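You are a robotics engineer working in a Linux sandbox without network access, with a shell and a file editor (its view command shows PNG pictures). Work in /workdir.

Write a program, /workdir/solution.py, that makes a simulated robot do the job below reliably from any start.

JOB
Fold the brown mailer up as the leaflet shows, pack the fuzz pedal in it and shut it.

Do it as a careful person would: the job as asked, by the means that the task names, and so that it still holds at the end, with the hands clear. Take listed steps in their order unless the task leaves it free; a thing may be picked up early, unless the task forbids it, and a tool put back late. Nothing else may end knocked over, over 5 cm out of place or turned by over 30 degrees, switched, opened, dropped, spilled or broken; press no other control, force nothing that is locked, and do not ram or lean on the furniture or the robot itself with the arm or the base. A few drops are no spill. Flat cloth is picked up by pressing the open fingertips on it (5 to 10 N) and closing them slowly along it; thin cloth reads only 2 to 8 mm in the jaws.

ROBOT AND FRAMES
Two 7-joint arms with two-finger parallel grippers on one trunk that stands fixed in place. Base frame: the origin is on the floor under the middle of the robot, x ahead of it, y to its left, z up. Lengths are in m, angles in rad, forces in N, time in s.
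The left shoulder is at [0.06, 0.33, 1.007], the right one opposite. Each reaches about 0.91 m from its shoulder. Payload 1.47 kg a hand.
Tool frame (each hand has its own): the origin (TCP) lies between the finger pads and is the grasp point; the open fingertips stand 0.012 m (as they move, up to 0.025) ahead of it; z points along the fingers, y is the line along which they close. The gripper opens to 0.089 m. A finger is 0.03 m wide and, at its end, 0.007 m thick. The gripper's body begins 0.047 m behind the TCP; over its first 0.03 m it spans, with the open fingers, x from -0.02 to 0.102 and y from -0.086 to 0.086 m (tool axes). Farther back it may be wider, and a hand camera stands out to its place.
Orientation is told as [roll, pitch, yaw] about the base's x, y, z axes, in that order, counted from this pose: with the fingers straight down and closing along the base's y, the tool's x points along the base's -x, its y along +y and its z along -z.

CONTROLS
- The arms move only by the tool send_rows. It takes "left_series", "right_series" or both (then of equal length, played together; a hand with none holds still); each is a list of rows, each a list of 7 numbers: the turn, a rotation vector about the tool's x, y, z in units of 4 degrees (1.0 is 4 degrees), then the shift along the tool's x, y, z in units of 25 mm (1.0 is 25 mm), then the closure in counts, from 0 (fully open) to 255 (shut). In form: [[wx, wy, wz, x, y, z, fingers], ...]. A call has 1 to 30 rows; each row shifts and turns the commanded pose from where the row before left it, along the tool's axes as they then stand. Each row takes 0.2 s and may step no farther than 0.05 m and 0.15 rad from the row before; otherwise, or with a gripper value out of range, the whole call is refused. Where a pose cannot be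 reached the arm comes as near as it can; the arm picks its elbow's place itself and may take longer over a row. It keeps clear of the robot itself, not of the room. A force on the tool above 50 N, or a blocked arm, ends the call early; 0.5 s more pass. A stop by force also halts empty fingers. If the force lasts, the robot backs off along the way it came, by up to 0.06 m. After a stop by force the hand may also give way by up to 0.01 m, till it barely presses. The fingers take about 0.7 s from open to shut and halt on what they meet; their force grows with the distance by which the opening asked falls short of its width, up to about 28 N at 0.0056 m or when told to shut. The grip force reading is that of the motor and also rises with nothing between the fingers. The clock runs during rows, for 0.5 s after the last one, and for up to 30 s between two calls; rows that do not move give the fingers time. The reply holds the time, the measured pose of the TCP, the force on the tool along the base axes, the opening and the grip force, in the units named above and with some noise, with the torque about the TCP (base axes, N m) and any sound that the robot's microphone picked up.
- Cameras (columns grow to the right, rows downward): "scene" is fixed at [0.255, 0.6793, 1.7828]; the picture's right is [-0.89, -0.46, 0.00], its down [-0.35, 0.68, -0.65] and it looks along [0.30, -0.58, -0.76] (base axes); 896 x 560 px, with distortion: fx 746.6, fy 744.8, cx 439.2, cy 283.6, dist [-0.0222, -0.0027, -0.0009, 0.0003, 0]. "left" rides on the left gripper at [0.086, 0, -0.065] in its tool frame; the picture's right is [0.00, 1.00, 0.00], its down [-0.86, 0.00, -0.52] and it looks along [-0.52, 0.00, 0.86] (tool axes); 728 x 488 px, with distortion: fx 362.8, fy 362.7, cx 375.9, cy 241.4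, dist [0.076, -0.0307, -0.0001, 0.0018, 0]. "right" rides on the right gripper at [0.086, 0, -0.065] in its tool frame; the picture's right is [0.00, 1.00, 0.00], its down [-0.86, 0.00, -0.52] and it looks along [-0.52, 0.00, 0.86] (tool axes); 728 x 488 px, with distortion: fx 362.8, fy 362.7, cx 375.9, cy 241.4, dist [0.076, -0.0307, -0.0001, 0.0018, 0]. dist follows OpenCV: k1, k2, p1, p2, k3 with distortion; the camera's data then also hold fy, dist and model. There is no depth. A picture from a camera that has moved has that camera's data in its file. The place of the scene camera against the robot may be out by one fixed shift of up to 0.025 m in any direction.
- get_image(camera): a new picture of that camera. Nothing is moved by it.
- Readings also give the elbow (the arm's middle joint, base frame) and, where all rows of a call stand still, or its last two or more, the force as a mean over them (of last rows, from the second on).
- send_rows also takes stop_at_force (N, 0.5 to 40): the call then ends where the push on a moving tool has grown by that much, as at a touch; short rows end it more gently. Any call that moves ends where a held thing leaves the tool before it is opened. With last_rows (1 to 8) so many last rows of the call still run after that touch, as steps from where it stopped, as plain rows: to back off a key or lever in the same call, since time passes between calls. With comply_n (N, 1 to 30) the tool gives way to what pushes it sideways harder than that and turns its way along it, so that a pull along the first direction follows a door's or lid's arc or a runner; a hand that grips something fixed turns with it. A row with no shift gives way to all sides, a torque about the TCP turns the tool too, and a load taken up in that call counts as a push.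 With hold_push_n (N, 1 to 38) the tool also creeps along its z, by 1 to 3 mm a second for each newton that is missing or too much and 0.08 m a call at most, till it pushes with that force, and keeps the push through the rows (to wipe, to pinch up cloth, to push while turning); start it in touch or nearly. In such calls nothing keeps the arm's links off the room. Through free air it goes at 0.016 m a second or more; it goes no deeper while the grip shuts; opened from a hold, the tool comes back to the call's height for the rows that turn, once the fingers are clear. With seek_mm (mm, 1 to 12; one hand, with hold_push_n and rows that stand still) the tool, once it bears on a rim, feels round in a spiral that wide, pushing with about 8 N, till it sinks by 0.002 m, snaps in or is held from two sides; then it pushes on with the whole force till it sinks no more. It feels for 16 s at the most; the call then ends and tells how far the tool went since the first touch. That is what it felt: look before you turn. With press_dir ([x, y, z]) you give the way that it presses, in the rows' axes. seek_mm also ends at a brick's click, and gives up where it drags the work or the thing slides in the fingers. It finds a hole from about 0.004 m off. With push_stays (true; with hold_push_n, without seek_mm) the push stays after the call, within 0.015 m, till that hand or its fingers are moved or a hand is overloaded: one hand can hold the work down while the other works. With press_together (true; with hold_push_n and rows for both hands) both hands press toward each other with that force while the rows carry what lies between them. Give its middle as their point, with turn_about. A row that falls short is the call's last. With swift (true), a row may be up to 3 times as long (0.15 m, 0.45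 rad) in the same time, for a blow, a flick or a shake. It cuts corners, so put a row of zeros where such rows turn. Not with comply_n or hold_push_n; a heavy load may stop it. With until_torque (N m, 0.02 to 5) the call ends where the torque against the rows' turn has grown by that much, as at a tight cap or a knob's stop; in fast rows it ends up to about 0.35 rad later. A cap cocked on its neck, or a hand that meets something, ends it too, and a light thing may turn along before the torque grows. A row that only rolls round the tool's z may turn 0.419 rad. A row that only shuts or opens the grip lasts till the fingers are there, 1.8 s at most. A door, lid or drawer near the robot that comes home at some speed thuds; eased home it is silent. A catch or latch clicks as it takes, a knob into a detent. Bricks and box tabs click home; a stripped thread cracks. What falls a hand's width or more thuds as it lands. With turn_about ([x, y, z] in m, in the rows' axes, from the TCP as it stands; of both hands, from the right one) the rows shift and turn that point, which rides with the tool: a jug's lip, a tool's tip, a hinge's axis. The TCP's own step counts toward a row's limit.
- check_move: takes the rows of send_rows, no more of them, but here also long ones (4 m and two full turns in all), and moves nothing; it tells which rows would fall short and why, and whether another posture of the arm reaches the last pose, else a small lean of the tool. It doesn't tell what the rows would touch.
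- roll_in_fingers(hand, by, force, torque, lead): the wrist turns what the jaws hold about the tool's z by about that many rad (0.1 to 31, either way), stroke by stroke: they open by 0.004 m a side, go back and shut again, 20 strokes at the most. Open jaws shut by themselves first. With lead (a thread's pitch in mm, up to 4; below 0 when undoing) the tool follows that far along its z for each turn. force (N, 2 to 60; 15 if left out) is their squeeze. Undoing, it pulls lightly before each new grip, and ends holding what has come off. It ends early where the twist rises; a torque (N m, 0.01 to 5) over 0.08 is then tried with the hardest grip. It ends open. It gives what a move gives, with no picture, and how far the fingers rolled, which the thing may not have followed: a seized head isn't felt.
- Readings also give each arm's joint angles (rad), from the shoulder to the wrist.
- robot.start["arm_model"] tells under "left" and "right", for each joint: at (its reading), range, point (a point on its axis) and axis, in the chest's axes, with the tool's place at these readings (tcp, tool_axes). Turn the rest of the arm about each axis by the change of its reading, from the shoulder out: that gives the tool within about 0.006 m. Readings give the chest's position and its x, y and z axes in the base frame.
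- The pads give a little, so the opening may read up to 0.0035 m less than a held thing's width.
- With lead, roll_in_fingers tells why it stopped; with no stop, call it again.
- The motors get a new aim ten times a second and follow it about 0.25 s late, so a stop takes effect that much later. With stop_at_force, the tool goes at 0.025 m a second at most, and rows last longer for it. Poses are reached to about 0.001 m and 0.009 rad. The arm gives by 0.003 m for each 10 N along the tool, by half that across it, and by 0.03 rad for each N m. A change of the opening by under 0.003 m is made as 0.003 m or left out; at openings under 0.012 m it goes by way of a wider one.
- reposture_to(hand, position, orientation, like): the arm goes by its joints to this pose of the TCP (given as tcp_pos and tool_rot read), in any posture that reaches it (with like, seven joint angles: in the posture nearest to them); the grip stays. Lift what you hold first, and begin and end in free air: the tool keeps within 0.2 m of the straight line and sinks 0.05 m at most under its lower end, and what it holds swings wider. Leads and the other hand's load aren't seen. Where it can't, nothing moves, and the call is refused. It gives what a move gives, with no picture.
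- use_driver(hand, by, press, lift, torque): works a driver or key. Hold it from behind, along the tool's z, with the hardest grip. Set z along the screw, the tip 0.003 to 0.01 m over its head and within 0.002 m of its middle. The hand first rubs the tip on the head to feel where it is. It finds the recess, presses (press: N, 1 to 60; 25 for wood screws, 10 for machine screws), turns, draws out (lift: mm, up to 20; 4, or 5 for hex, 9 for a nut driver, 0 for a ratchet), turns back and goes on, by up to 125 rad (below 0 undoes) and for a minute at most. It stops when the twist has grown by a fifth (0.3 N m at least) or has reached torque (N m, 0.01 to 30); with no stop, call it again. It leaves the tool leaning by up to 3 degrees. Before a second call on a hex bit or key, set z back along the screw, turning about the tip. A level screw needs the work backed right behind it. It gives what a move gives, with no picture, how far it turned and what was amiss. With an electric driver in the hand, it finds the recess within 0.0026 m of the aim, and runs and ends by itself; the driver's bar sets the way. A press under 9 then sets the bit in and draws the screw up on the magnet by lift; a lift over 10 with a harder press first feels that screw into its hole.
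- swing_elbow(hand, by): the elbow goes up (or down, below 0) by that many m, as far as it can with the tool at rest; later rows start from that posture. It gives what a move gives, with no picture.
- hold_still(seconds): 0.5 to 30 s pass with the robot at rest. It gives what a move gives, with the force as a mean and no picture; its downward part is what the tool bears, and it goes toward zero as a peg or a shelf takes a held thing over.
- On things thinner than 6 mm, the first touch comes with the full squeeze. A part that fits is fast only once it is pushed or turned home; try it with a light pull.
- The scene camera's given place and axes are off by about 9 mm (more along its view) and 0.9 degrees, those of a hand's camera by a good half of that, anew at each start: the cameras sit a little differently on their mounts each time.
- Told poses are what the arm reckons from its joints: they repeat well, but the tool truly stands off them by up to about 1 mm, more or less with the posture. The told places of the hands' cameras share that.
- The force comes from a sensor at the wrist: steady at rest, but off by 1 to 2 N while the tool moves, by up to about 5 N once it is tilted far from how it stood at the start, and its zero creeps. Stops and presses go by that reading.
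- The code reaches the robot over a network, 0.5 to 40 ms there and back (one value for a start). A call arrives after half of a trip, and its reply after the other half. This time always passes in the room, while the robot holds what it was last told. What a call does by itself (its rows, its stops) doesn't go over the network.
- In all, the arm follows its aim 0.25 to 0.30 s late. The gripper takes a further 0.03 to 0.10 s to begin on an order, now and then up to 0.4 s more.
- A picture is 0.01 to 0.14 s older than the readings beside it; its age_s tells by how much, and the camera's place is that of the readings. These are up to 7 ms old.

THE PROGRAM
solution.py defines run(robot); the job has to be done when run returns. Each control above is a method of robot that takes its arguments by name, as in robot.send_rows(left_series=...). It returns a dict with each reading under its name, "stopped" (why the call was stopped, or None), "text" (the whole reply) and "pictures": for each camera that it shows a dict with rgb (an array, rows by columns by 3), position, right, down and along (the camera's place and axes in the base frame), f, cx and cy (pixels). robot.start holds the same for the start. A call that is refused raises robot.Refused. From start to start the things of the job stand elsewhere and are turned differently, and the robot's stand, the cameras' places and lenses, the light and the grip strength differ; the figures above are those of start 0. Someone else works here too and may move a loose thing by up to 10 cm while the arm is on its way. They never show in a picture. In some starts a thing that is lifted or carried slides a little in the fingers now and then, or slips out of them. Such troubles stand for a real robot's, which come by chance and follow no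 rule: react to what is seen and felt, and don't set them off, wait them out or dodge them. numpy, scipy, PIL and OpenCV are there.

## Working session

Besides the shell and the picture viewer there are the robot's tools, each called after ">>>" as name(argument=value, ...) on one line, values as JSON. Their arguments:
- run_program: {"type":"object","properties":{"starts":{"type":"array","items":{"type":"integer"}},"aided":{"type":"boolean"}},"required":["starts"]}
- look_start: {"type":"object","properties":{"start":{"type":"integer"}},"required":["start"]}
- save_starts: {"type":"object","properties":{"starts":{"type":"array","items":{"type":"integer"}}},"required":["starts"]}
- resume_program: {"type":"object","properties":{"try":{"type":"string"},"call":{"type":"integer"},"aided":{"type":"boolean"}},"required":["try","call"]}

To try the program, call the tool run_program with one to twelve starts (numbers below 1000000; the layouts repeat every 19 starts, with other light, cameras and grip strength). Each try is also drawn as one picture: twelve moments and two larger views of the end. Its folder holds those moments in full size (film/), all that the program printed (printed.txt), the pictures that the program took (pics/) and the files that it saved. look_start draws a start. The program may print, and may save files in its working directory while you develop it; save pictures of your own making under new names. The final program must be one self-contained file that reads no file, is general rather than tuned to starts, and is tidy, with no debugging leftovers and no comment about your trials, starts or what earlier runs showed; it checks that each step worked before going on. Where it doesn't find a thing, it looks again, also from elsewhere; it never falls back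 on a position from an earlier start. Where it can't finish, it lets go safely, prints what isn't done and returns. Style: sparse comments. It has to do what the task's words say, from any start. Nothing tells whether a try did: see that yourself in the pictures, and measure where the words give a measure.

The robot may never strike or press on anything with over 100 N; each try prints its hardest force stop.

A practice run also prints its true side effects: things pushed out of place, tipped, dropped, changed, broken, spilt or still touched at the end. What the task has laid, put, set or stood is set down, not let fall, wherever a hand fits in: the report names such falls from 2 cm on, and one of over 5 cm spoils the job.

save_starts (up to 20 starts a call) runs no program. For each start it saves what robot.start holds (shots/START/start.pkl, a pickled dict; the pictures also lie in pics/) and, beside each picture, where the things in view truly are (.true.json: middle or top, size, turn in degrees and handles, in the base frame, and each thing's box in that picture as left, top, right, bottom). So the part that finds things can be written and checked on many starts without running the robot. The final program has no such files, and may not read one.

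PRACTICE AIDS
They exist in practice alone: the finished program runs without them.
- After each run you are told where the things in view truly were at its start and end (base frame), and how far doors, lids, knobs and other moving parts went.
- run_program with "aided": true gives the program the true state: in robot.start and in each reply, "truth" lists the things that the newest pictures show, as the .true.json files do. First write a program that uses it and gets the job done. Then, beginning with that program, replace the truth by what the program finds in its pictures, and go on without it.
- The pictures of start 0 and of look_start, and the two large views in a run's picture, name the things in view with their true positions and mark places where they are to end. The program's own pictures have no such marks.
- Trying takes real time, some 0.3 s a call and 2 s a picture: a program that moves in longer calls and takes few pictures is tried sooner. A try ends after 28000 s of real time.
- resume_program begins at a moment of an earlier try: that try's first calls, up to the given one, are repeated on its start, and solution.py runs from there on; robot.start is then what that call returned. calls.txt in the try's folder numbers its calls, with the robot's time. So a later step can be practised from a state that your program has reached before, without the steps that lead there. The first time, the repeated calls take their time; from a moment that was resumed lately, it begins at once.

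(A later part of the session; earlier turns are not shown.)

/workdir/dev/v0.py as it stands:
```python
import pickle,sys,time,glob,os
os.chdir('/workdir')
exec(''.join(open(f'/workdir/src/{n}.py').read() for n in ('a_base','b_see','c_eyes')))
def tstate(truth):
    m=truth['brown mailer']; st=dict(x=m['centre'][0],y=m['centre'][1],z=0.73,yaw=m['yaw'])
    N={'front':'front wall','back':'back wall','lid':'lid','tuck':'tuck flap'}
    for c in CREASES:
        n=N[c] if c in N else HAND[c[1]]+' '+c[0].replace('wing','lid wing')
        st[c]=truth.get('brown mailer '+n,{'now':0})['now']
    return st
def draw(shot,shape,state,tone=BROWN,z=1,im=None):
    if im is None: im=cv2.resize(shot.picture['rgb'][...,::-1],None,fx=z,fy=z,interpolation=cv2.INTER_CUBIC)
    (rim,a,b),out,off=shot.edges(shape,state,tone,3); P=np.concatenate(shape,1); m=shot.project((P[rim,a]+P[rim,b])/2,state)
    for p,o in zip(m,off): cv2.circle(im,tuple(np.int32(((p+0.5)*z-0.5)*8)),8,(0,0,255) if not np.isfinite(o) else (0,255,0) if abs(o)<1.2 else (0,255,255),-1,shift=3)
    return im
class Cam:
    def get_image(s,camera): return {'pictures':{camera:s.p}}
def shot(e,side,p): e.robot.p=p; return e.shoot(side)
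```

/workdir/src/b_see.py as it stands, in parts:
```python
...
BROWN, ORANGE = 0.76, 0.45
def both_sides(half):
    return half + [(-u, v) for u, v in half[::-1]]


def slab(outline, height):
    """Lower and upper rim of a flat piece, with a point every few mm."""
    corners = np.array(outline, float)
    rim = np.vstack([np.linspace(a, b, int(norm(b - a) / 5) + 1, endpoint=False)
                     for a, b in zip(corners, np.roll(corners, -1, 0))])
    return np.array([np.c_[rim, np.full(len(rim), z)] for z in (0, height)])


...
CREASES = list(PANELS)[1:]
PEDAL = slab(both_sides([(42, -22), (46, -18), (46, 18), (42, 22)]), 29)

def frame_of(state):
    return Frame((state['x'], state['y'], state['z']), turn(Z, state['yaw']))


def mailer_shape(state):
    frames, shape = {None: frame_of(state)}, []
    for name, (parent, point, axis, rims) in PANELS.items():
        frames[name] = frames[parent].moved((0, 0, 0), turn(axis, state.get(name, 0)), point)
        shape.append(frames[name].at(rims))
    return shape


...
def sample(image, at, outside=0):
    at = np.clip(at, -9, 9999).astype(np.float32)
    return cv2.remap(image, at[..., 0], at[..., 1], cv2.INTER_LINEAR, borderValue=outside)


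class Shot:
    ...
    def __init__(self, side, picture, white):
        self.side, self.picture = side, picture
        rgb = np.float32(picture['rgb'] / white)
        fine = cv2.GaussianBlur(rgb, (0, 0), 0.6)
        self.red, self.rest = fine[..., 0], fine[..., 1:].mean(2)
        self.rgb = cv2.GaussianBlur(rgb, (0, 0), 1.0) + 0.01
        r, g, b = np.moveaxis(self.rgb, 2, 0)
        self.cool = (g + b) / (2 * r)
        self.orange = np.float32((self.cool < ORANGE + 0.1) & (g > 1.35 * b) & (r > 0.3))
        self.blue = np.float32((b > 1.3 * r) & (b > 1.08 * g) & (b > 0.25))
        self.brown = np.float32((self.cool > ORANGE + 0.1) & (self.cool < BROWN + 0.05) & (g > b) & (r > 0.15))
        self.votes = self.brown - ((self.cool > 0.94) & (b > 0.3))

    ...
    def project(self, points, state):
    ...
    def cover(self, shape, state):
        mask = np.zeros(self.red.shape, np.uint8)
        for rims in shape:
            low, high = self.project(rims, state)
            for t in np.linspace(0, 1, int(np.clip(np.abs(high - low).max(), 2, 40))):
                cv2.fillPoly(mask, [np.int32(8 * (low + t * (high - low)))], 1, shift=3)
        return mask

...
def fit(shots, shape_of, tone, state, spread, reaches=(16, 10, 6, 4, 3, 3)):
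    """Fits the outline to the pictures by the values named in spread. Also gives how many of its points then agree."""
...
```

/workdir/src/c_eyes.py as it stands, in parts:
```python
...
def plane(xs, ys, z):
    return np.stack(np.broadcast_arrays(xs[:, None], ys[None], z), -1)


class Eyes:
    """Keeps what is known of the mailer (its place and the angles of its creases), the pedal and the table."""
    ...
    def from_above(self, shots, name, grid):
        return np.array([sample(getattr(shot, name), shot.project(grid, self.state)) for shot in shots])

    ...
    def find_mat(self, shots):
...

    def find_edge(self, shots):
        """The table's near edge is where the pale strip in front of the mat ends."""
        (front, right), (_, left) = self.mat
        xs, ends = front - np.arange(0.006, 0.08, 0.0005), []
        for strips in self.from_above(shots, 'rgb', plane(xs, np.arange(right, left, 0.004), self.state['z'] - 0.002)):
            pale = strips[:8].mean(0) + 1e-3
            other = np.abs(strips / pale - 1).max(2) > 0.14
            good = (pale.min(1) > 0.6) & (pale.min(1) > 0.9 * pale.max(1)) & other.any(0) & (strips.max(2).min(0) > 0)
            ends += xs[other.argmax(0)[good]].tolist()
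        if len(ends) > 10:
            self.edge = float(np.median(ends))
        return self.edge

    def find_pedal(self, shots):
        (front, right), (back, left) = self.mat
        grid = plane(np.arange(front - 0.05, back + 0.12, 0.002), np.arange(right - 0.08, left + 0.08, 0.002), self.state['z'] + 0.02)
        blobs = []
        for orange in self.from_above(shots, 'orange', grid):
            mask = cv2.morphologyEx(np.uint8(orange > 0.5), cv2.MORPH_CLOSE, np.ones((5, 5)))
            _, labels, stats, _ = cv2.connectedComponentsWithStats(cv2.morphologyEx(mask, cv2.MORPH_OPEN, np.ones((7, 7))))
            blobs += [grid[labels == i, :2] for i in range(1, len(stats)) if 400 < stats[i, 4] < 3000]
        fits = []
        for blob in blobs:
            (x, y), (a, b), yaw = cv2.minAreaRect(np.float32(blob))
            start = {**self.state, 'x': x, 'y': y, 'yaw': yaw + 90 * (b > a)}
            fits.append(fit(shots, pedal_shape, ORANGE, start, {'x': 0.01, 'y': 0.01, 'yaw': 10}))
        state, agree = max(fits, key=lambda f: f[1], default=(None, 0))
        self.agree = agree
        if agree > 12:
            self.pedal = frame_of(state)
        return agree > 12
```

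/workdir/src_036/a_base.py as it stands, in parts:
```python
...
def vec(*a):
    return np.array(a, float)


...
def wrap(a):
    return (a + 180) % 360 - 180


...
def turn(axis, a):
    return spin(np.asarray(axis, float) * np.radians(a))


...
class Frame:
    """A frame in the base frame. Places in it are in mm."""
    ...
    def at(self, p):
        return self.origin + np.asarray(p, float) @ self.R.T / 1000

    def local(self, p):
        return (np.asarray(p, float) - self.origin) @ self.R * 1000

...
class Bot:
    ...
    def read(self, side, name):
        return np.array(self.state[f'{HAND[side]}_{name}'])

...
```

View /workdir/dbg/a.png

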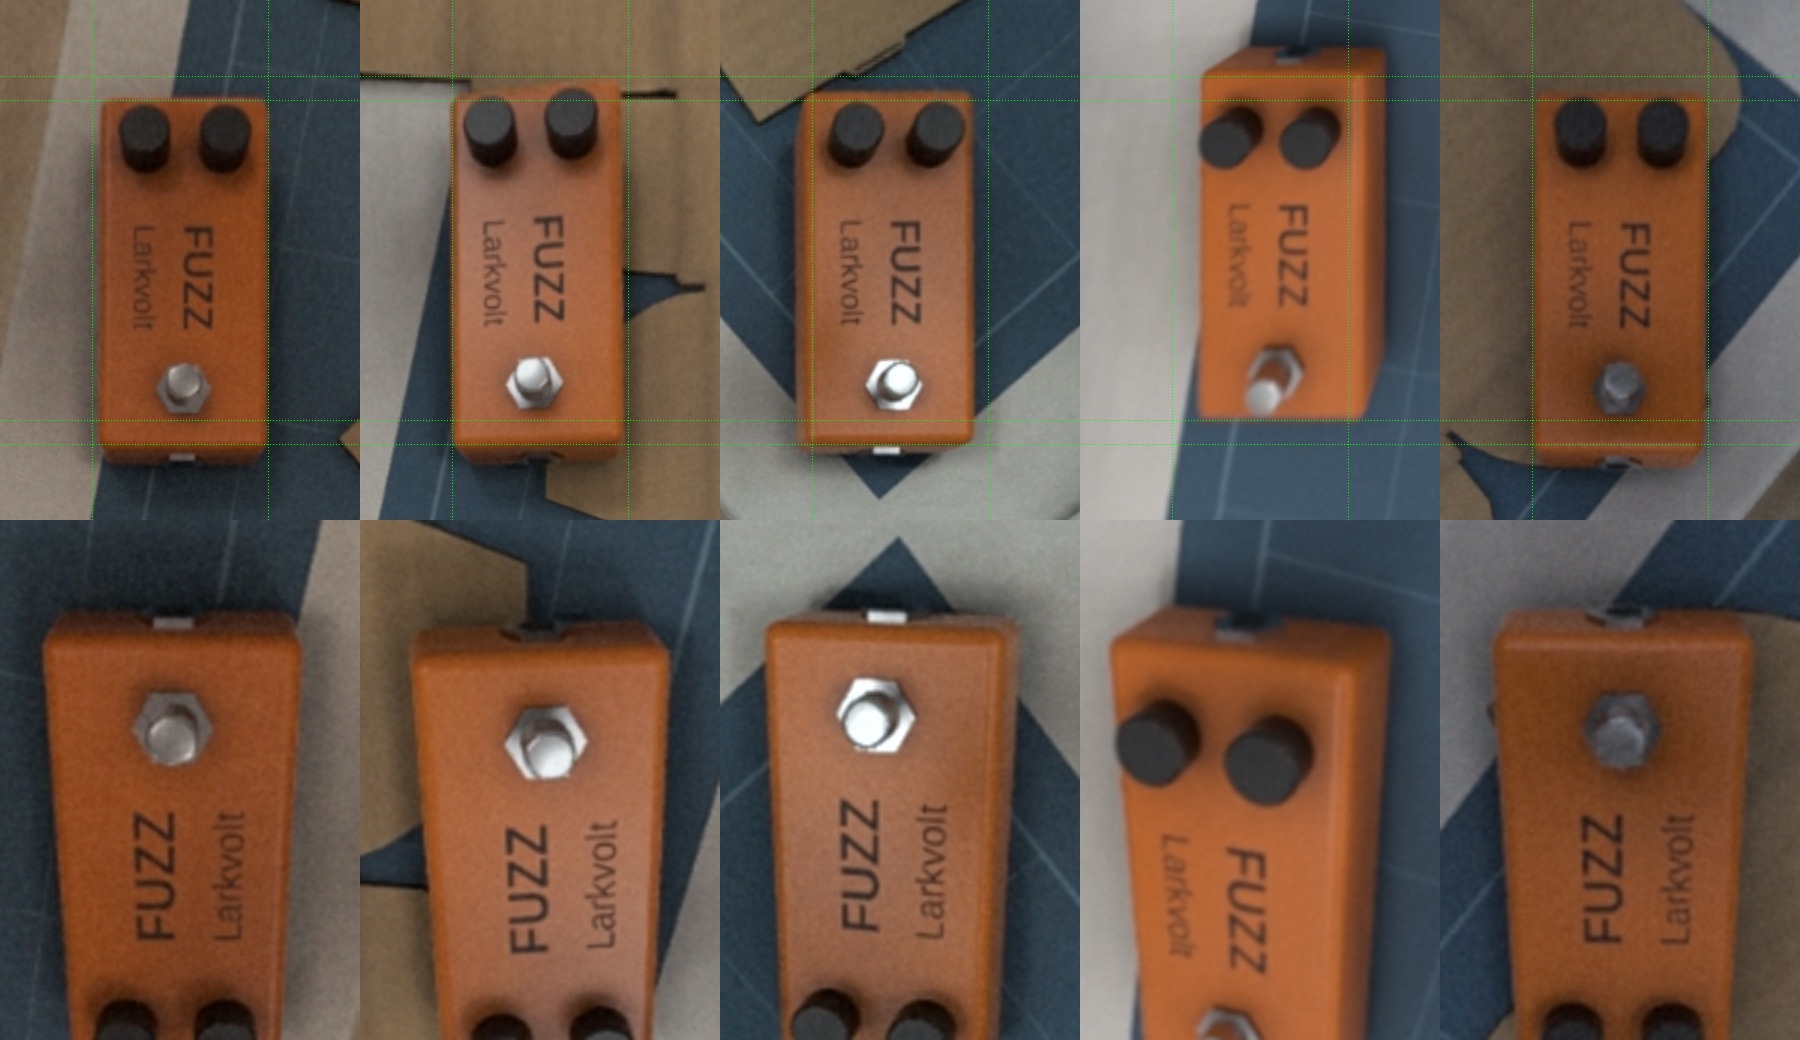

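```bash
cd /workdir; cat > dev/v4.py <<'E'
exec(open('/workdir/dev/v0.py').read()); ims=[]
def shp(st):
    base=slab(both_sides([(43,-22),(45,-20),(45,20),(43,22)]),1)*(st['L']/90,st['W']/44,st['H'])
    return [frame_of(st).at(base)]
for k in (2,5,8,15,17):
    d=pickle.load(open(f'runs/037_start{k}/survey.pkl','rb')); e=Eyes(Cam()); shots=[shot(e,s,p) for t,s,_,p in d['shots']]; st=tstate(d['truth']); P=d['truth']['fuzz pedal']
    e.state.update(st); e.mat=[[0.3,-0.3],[0.8,0.3]]; e.state,_=fit(shots[2:10],mailer_shape,BROWN,e.state,{**PLACE,**MOUNTS})
    ps={**e.state,'x':P['centre'][0],'y':P['centre'][1],'yaw':P['yaw'],'L':88,'W':44,'H':21}
    r,ag=fit(shots,shp,ORANGE,ps,{**PLACE,'L':5,'W':5,'H':8},(6,4,3,3,3))
    print(k,ag,[round(r[a],1) for a in 'LWH'],frame_of(ps).local(frame_of(r).origin).round(1),round(r['yaw']-ps['yaw'],1))
    s=shots[10]; m=s.cover(shp(r),r)>0; c=s.cool[m]; print('   cool',np.percentile(c,[10,30,50,70,90]).round(2),'g/b',np.percentile((s.rgb[...,1]/s.rgb[...,2])[m],[10,30,50,70,90]).round(2),'g/r',np.percentile((s.rgb[...,1]/s.rgb[...,0])[m],[10,30,50,70,90]).round(2))
    m=cv2.erode(s.cover(mailer_shape(e.state),e.state),np.ones((9,9)))>0; m&=s.rgb[...,0]>0.2; print('   card',np.percentile(s.cool[m],[3,30,50,70,97]).round(2),'g/r',np.percentile((s.rgb[...,1]/s.rgb[...,0])[m],[3,30,50,70,97]).round(2))
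    ims.append(np.vstack([cv2.resize(s.picture['rgb'][...,::-1],(364,244)),cv2.resize(cv2.cvtColor(np.uint8(s.orange*255),8),(364,244)),cv2.resize(cv2.cvtColor(np.uint8((s.rgb[...,1]<0.72*s.rgb[...,0])*255),8),(364,244))]))
cv2.imwrite('dbg/a.png',np.hstack(ims))
E
python dev/v4.py
```

```text
2 423 [np.float64(90.3), np.float64(42.1), np.float64(20.6)] [1.3 0.1 0. ] -0.3
   cool [0.41 0.44 0.46 0.49 0.79] g/b [1.07 1.56 1.7  1.82 2.04] g/r [0.55 0.56 0.57 0.59 0.81]
   card [0.74 0.75 0.75 0.76 0.78] g/r [0.83 0.84 0.84 0.85 0.86]
5 422 [np.float64(90.9), np.float64(44.3), np.float64(20.9)] [-0.2 -0.7  0. ] 0.4
   cool [0.45 0.52 0.57 0.64 0.77] g/b [1.08 1.22 1.33 1.49 1.81] g/r [0.58 0.62 0.66 0.7  0.81]
   card [0.72 0.76 0.76 0.77 0.78] g/r [0.82 0.85 0.85 0.85 0.87]
8 417 [np.float64(88.4), np.float64(42.5), np.float64(21.9)] [-0.9 -0.8  0. ] 0.1
   cool [0.46 0.54 0.57 0.59 0.7 ] g/b [1.14 1.27 1.32 1.41 1.7 ] g/r [0.58 0.63 0.65 0.66 0.75]
   card [0.74 0.75 0.76 0.76 0.8 ] g/r [0.84 0.84 0.85 0.85 0.87]
15 331 [np.float64(90.1), np.float64(40.9), np.float64(21.4)] [1.  1.2 0. ] -0.1
   cool [0.42 0.45 0.47 0.49 0.76] g/b [1.09 1.54 1.67 1.76 1.93] g/r [0.56 0.57 0.58 0.6  0.8 ]
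   card [0.75 0.76 0.77 0.77 1.  ] g/r [0.84 0.85 0.85 0.86 0.99]
17 417 [np.float64(91.6), np.float64(40.5), np.float64(23.0)] [-0.1  1.5  0. ] -0.5
   cool [0.4  0.42 0.44 0.47 0.67] g/b [1.17 1.63 1.8  1.92 2.12] g/r [0.54 0.56 0.57 0.58 0.74]
   card [0.43 0.77 0.77 0.77 0.79] g/r [0.56 0.85 0.85 0.86 0.87]
```

View /workdir/dbg/a.png

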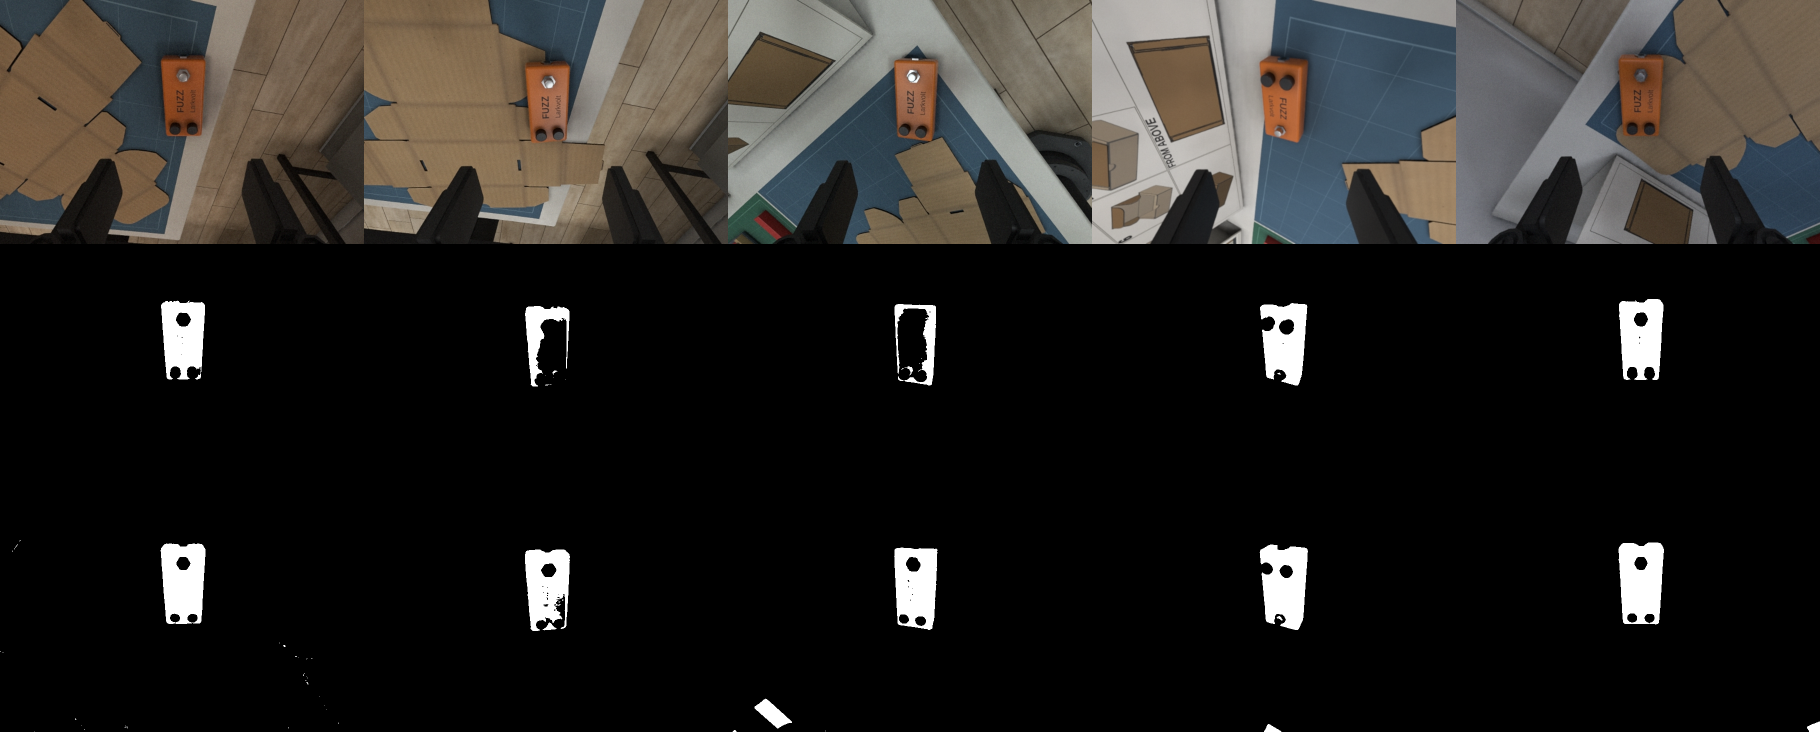

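```bash
cd /workdir; python - <<'E'
import re
s=open('src/b_see.py').read()
s=s.replace("PEDAL = slab(both_sides([(42, -22), (46, -18), (46, 18), (42, 22)]), 29)","PEDAL = slab(both_sides([(43, -21.5), (45, -19.5), (45, 19.5), (43, 21.5)]), 21)")
s=s.replace("self.orange = np.float32((self.cool < ORANGE + 0.1) & (g > 1.35 * b) & (r > 0.3))","self.orange = np.float32((g < 0.76 * r) & (r - g > 1.3 * (g - b)) & (r - g < 3.2 * (g - b)) & (r > 0.25))")
s=s.replace("self.brown = np.float32((self.cool > ORANGE + 0.1) & (self.cool < BROWN + 0.05) & (g > b) & (r > 0.15))","self.brown = np.float32((g > 0.76 * r) & (self.cool < BROWN + 0.05) & (g > b) & (r > 0.15))")
open('src/b_see.py','w').write(s)
E
cat > dev/v5.py <<'E'
exec(open('/workdir/dev/v0.py').read()); ims=[]
for k in (2,5,8,15,17):
    d=pickle.load(open(f'runs/037_start{k}/survey.pkl','rb')); e=Eyes(Cam()); shots=[shot(e,s,p) for t,s,_,p in d['shots']]; st=tstate(d['truth']); P=d['truth']['fuzz pedal']
    e.state.update(st); e.state,_=fit(shots[2:10],mailer_shape,BROWN,e.state,{**PLACE,**MOUNTS}); e.find_mat(shots[:2]); print(k,np.round(e.mat,3).tolist())
    (front,right),(_,left)=e.mat; row=[]
    for i in (0,1,2,3,7):
        s=shots[i]; g=plane(front+0.02-np.arange(0,0.08,0.0005),np.arange(left,right,-0.0012)[:370],0.728)
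        im=np.uint8(np.clip(sample(s.rgb,s.project(g,e.state))[...,::-1]*200,0,255)).copy(); im[80,::4]=(0,0,255); row.append(im)
    ims.append(np.hstack(row))
cv2.imwrite('dbg/a.png',np.vstack(ims))
E
python dev/v5.py
```

```text
2 [[0.318, -0.183], [0.716, 0.269]]
5 [[0.369, -0.182], [0.765, 0.268]]
8 [[0.419, -0.033], [0.815, 0.419]]
15 [[0.419, -0.133], [0.819, 0.321]]
17 [[0.366, -0.232], [0.766, 0.22]]
```

View /workdir/dbg/a.png

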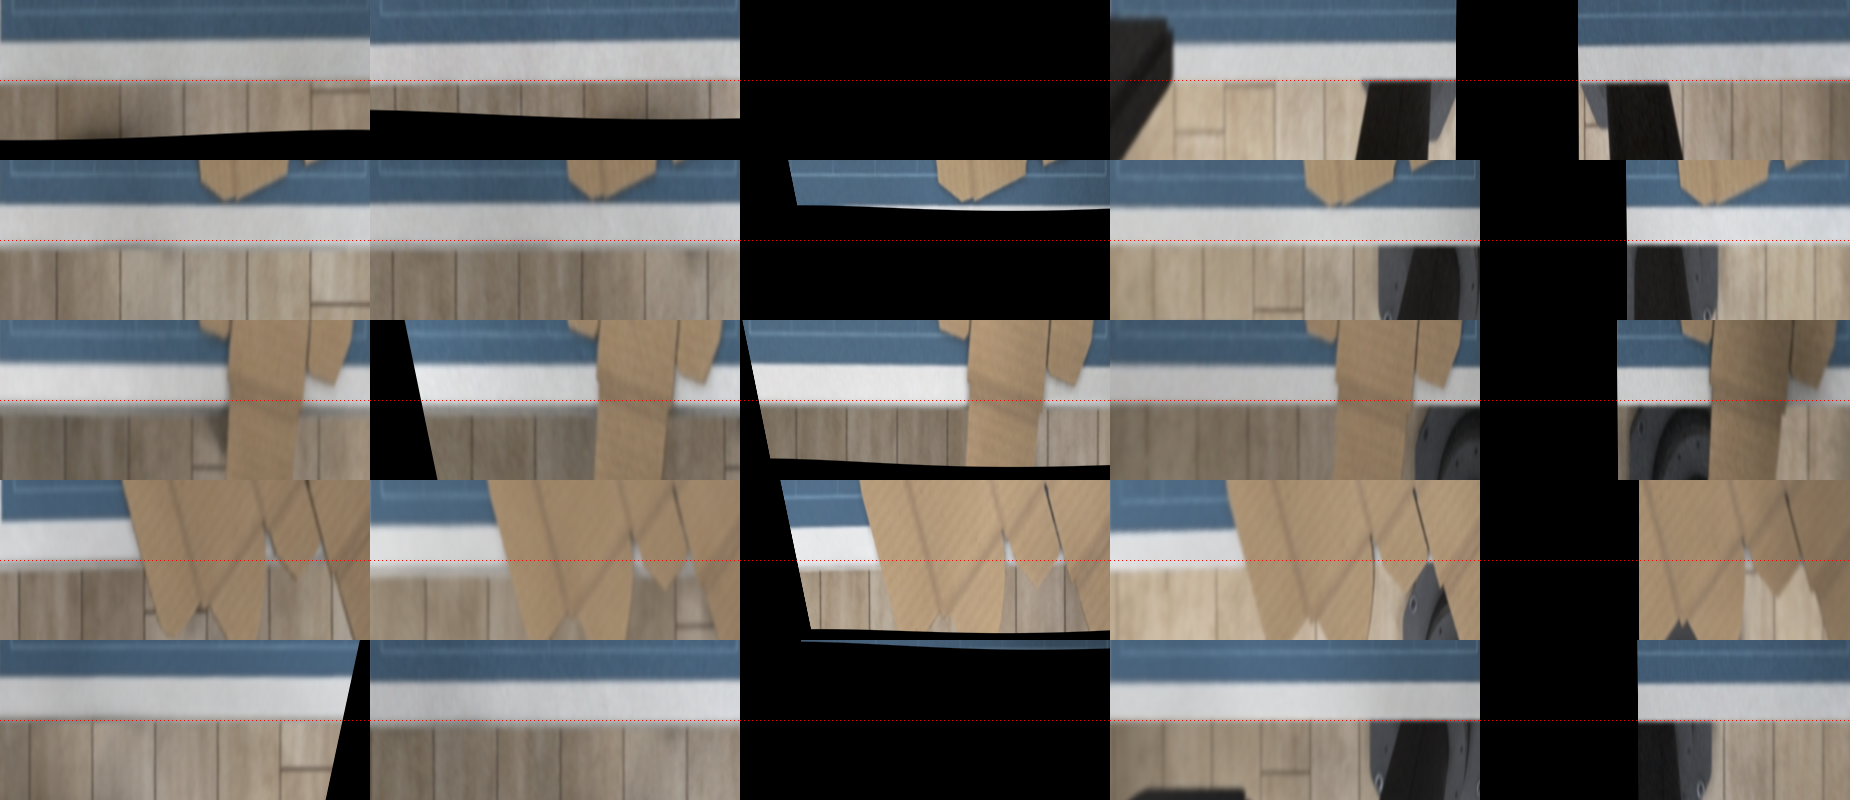

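```bash
cd /workdir; python - <<'E'
s=open('src/c_eyes.py').read()
a=s.index("    def find_edge"); b=s.index("    def find_pedal")
s=s[:a]+'''    def find_edge(self, shots):
        """The table's near edge is where the pale strip in front of the mat ends."""
        (front, right), (_, left) = self.mat
        xs = front + 0.01 - np.arange(0, 0.1, 0.0005)
        rgb = self.from_above(shots, 'rgb', plane(xs, np.arange(right, left, 0.004), self.state['z'] - 0.002))
        seen = (rgb.max(3) > 0).sum((0, 2))
        pale = ((rgb.min(3) > 0.55) & (rgb.min(3) > 0.88 * rgb.max(3))).sum((0, 2)) / (seen + 10)
        end = np.argmax((pale < pale[:60].max() / 2) & (np.arange(len(xs)) > pale[:60].argmax()))
        if pale.max() > 0.1 and end and seen[end:end + 6].min() > 20:
            self.edge = float(xs[end])
        return self.edge

'''+s[b:]
open('src/c_eyes.py','w').write(s)
E
python dev/v1.py; ls runs/035_start0/*.pkl runs/036_start0/*.pkl
cat > dev/v6.py <<'E'
exec(open('/workdir/dev/v0.py').read()); ims=[]
D=[pickle.load(open(f,'rb')) for f in sorted(glob.glob('runs/03[56]_start0/see*.pkl'))]
e=Eyes(Cam())
for d in D:
    d['shots']=[shot(e,s,p) for s,_,p in d['pics']]; d['st']=tstate(d['truth']); print({k:round(v,3 if k in('x','y') else None) for k,v in d['st'].items() if k in('x','y','yaw','front','back','lid','tuck',('wing',1),('wing',-1))},[s.side for s in d['shots']], e.white)
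    st={**e.state,**d['st']}
    ims+= [cv2.resize(draw(s,mailer_shape(st),st),(485,325)) for s in d['shots']]
ims+=[ims[0]*0]*(-len(ims)%4)
cv2.imwrite('dbg/a.png',np.vstack([np.hstack(ims[i:i+4]) for i in range(0,len(ims),4)]))
E
python dev/v6.py
```

```text
2 True 303 (array([ 5. , -1.9, -0.9]), np.float64(0.24)) 0.30051630844066757 [[0.324, -0.185], [0.72, 0.267]] True (104, array([ 5.6, -1.5]), -0.6) 1.6s
    True (array([0.7, 0.1, 0. ]), np.float64(0.24)) 0.29651630844066756 [np.float64(0.0), np.float64(0.0), np.float64(0.0), np.float64(0.0), np.float64(0.001), np.float64(0.002), np.float64(0.002), np.float64(0.0)] True (49, array([-0.3,  0.5]), -0.4)
5 True 230 (array([ 1.5, -0.2, -0.5]), np.float64(-0.08)) 0.3450155203528539 [[0.371, -0.184], [0.767, 0.27]] True (89, array([ 3.9, -1.4]), 0.4) 1.5s
    True (array([-0.1, -0.5,  0. ]), np.float64(0.0)) 0.34551552035285393 [np.float64(0.006), np.float64(0.006), np.float64(0.004), np.float64(0.004), np.float64(0.004), np.float64(0.003), np.float64(0.005), np.float64(0.005)] True (20, array([9.1, 0.3]), 0.8)
8 True 265 (array([ 2.8, -4.2, -2.9]), np.float64(0.12)) 0.395281639739264 [[0.421, -0.037], [0.819, 0.413]] True (97, array([ 4.1, -5.1]), -0.0) 1.5s
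    True (array([-0.6,  0.3,  0. ]), np.float64(0.07)) 0.39578163973926395 [np.float64(0.004), np.float64(0.001), np.float64(0.001), np.float64(0.001), np.float64(0.005), np.float64(0.001), np.float64(0.003), np.float64(0.002)] True (49, array([-1.5,  0.7]), 0.3)
15 True 209 (array([-1. ,  0.3,  5.9]), np.float64(0.0)) 0.38852826550065445 [[0.415, -0.133], [0.813, 0.321]] True (92, array([0.2, 1.7]), 0.2) 1.6s
    True (array([-1.3,  0.4,  0. ]), np.float64(-0.25)) 0.39352826550065445 [np.float64(0.004), np.float64(0.003), np.float64(0.004), np.float64(0.004), np.float64(0.0), np.float64(0.0), np.float64(0.0), np.float64(0.0)] True (48, array([-2.5,  0.5]), 0.0)
17 True 216 (array([-3. , -1.9,  1.3]), np.float64(0.29)) 0.3405337423942735 [[0.364, -0.234], [0.762, 0.218]] True (102, array([ 1. , -3.6]), -0.3) 1.5s
    True (array([-0.9,  0. ,  0. ]), np.float64(0.4)) 0.3440337423942734 [np.float64(0.003), np.float64(0.006), np.float64(0.005), np.float64(0.008), np.float64(0.003), np.float64(0.007), np.float64(0.004), np.float64(0.004)] True (24, array([-1.1, -1. ]), 0.9)
runs/035_start0/see02.pkl
runs/035_start0/see03.pkl
runs/036_start0/see02.pkl
runs/036_start0/see03.pkl
runs/036_start0/see04.pkl
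runs/036_start0/see05.pkl
{'x': 0.441, 'y': 0.019, 'yaw': -90, 'front': 90, 'back': 88, 'lid': -43, 'tuck': -2, ('wing', -1): 1, ('wing', 1): 0} [1, 1] {1: array([157.87639, 151.23932, 147.29291], dtype=float32)}
{'x': 0.44, 'y': 0.019, 'yaw': -90, 'front': 90, 'back': 89, 'lid': -43, 'tuck': -2, ('wing', -1): 1, ('wing', 1): 0} [1, 1] {1: array([157.87639, 151.23932, 147.29291], dtype=float32)}
{'x': 0.44, 'y': 0.02, 'yaw': -90, 'front': 90, 'back': 89, 'lid': -43, 'tuck': 53, ('wing', -1): 1, ('wing', 1): 0} [-1, -1] {1: array([157.87639, 151.23932, 147.29291], dtype=float32), -1: array([136.67451, 135.46616, 139.47229], dtype=float32)}
{'x': 0.44, 'y': 0.02, 'yaw': -90, 'front': 90, 'back': 90, 'lid': -41, 'tuck': 53, ('wing', -1): 95, ('wing', 1): 0} [-1, -1] {1: array([157.87639, 151.23932, 147.29291], dtype=float32), -1: array([136.67451, 135.46616, 139.47229], dtype=float32)}
{'x': 0.441, 'y': 0.02, 'yaw': -90, 'front': 90, 'back': 90, 'lid': -40, 'tuck': 53, ('wing', -1): 95, ('wing', 1): 96} [1, 1] {1: array([157.87639, 151.23932, 147.29291], dtype=float32), -1: array([136.67451, 135.46616, 139.47229], dtype=float32)}
{'x': 0.443, 'y': 0.019, 'yaw': -91, 'front': 89, 'back': 91, 'lid': 92, 'tuck': 88, ('wing', -1): 95, ('wing', 1): 96} [1, 1] {1: array([157.87639, 151.23932, 147.29291], dtype=float32), -1: array([136.67451, 135.46616, 139.47229], dtype=float32)}
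```

View /workdir/dbg/a.png

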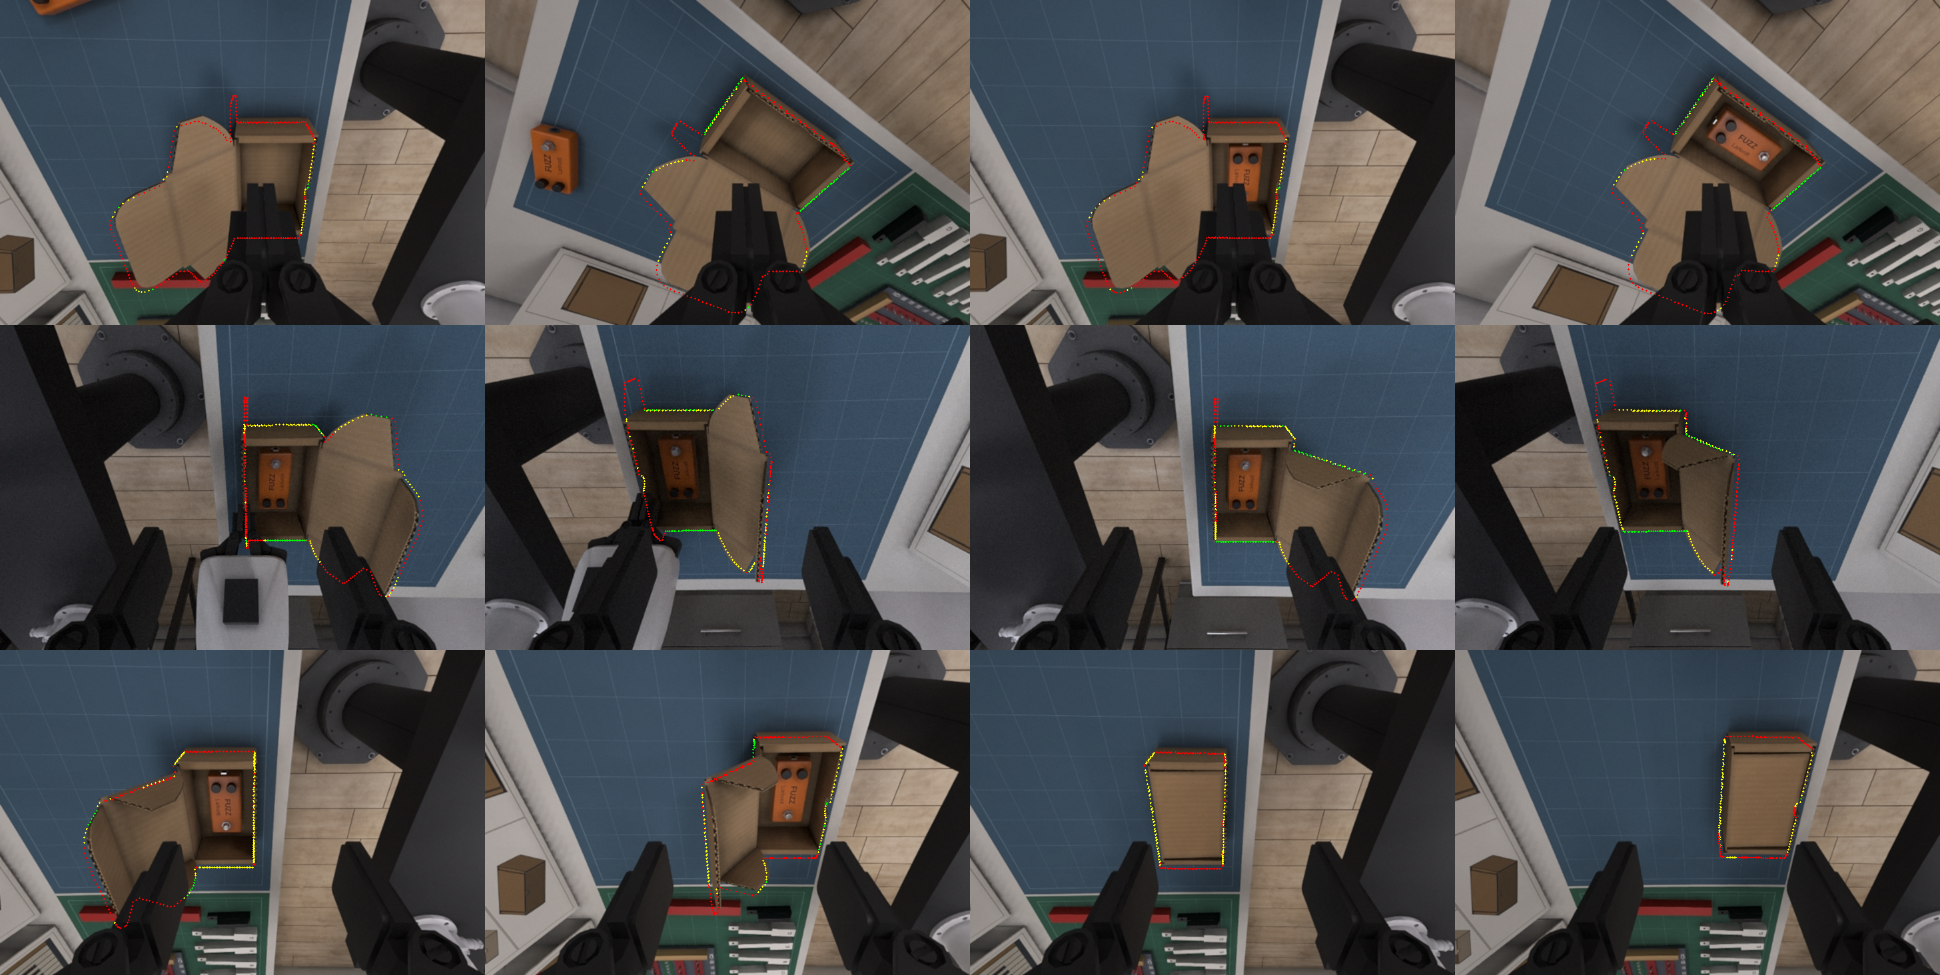

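```bash
cd /workdir; cat runs/037_start12/printed.txt | cut -c1-400 | head; cat > dev/p1.py <<'E'
exec(open('/workdir/dev/v0.py').read()); import json
from scipy.spatial import cKDTree
L=[]
for k in range(19):
    T={}
    for f in glob.glob(f'shots/{k}/pics/*.true.json'):
        for t in json.load(open(f))['things']: T[t['name']]=t
    key=T['black piano key']['centre'] if 'black piano key' in T else [0.447,0.336]
    m,p=T['brown mailer'],T['fuzz pedal']; L.append((key[0]-0.097-0.004,key[1]-0.293,m['centre'][:2],m['yaw'],p['centre'][:2],p['yaw']))
pickle.dump(L,open('dev/layouts.pkl','wb'))
BL=np.concatenate([t*r[0]+(1-t)*r[0].mean(0) for r in mailer_shape(dict(x=0,y=0,z=0,yaw=0)) for t in (1,0.5)])*1000
ims=[]
for k,(edge,ym,m,yaw,p,py) in enumerate(L):
    F=lambda xy,a:Frame((*xy[:2],0.73),turn(Z,a))
    wx=max(edge+0.07,min(0.385,edge+0.085)); work=F((wx,np.clip(0.02,ym-0.12,ym+0.04)),-90); second=F((max(0.44,edge+0.105),np.clip(0.02,ym-0.06,ym+0.04)),-90)
    mid=lambda f:np.r_[f.at((0,31,0))[:2],f.yaw]
    way=[mid(F(m,yaw))]; ang=wrap(-90-yaw); way[0][2]=-90-ang
    if abs(ang)>40: way+=[vec(edge+0.125,ym+0.035,-90-ang),vec(edge+0.125,ym+0.035,-90-np.sign(ang)*20)]
    way+=[mid(work)]
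    pts=[]
    for a,b in zip(way,way[1:]):
        for s in np.linspace(a,b,12): pts.append(F(s,s[2]).at(BL-(0,31,0)))
    pts.append(second.at(BL[BL[:,1]<150]))
    pts.append(second.at(plane(np.arange(-330,331,20),np.arange(-100,101,20),0).reshape(-1,3)))
    pts.append(second.at(plane(np.arange(-150,151,20),np.arange(100,141,20),0).reshape(-1,3)))
    pts=np.concatenate(pts)[:,:2]; tree=cKDTree(pts); cl=lambda f:tree.query(f.at(PEDAL[0,::3])[:,:2])[0].min()*1000
    now=cl(F(p,py)); cands=[]
    for x in np.arange(edge+0.2,edge+0.385,0.01):
        for y in np.arange(ym-0.205,ym+0.2,0.01):
            for a in (0,45,90,135):
                f=F((x,y),a); c=f.at(PEDAL[0])
                if c[:,0].max()>edge+0.425 or c[:,1].min()<ym-0.245: continue
                d=np.hypot(x-0.06,y+0.33); cands.append((min(cl(f),35)-max(0,d-0.69)*300-d*10,cl(f),d,x,y,a))
    b=max(cands); print(k,round(edge,2),round(ym,2),'ang',round(ang),'clear now %.0f'%now,'d %.2f'%np.hypot(p[0]-0.06,p[1]+0.33),'| spot clear %.0f d %.2f'%b[1:3],second.local(vec(*b[3:5],0.73)).round()[:2],b[5])
    im=np.full((330,330,3),255,np.uint8); px=lambda q:np.int32(np.c_[(ym+0.3-q[:,1])*500,(edge+0.48-q[:,0])*500])
    cv2.rectangle(im,*map(tuple,px(np.array([[edge+0.024,ym-0.226],[edge+0.42,ym+0.226]])).tolist()),(200,150,100),-1)
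    for q in px(pts): cv2.circle(im,tuple(q.tolist()),1,(150,150,150),-1)
    for q in px(F(m,yaw).at(BL)): cv2.circle(im,tuple(q.tolist()),1,(30,80,130),-1)
    cv2.fillPoly(im,[px(F(p,py).at(PEDAL[0]))],(0,120,255)); cv2.polylines(im,[px(F(b[3:5],b[5]).at(PEDAL[0]))],True,(0,0,255) if now<20 else (0,200,0),2); cv2.putText(im,str(k),(5,20),0,0.6,(0,0,0),2); ims.append(im)
ims.append(ims[0]*0); cv2.imwrite('dbg/a.png',np.vstack([np.hstack(ims[i:i+5]) for i in range(0,20,5)]))
E
python dev/p1.py
```

```text
1-17 -: [1]@567,166,732/149,P773,-9,745/-16/0 {right hand would fall short: row 5 (row 5: the arm is stretched; short by 0.015 m and 0.297 rad; no clear posture reaches the last pose from here; it does with the tool turned by [0.192, -0.192, 0.0] rad about the base axes)} {right hand would fall short: row 4, 5, 6, 7, 8, 9, 10, 11, 12 (row 4: joint 7 at its end (1 is at the shoulder); short by 0.00
TROUBLE the right hand was stopped: out of reach
0 0.35 -0.01 ang 14 clear now 11 d 0.59 | spot clear 40 d 0.65 [232. 245.] 0
1 0.35 0.14 ang -17 clear now 1 d 0.71 | spot clear 38 d 0.70 [135. 255.] 45
2 0.3 0.04 ang 129 clear now 23 d 0.59 | spot clear 22 d 0.62 [182. 216.] 0
3 0.35 0.09 ang 6 clear now 45 d 0.70 | spot clear 37 d 0.65 [145. 225.] 0
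4 0.4 0.04 ang 24 clear now 10 d 0.64 | spot clear 39 d 0.70 [182. 235.] 0
5 0.35 0.04 ang -12 clear now 1 d 0.58 | spot clear 28 d 0.69 [172. 275.] 90
6 0.35 0.04 ang -27 clear now 41 d 0.70 | spot clear 39 d 0.67 [172. 255.] 45
7 0.4 0.04 ang -35 clear now 1 d 0.62 | spot clear 41 d 0.67 [172. 205.] 45
8 0.4 0.19 ang -80 clear now 11 d 0.78 | spot clear 33 d 0.79 [135. 275.] 90
9 0.4 0.14 ang -29 clear now 23 d 0.76 | spot clear 26 d 0.76 [135. 265.] 45
10 0.4 -0.01 ang 12 clear now 1 d 0.66 | spot clear 34 d 0.73 [222. 275.] 90
11 0.35 0.09 ang 123 clear now 0 d 0.58 | spot clear 37 d 0.65 [145. 225.] 0
12 0.35 0.19 ang 121 clear now 28 d 0.78 | spot clear 24 d 0.72 [145. 255.] 0
13 0.3 0.04 ang -12 clear now 1 d 0.57 | spot clear 36 d 0.62 [182. 216.] 0
14 0.3 0.04 ang -67 clear now 3 d 0.55 | spot clear 41 d 0.61 [172. 206.] 90
15 0.4 0.09 ang -122 clear now 59 d 0.79 | spot clear 37 d 0.70 [145. 225.] 0
16 0.35 0.19 ang 7 clear now 0 d 0.67 | spot clear 38 d 0.72 [135. 255.] 45
17 0.35 -0.01 ang 8 clear now 1 d 0.64 | spot clear 34 d 0.77 [-108.  225.] 135
18 0.35 0.14 ang -20 clear now 1 d 0.66 | spot clear 38 d 0.71 [135. 265.] 45
```

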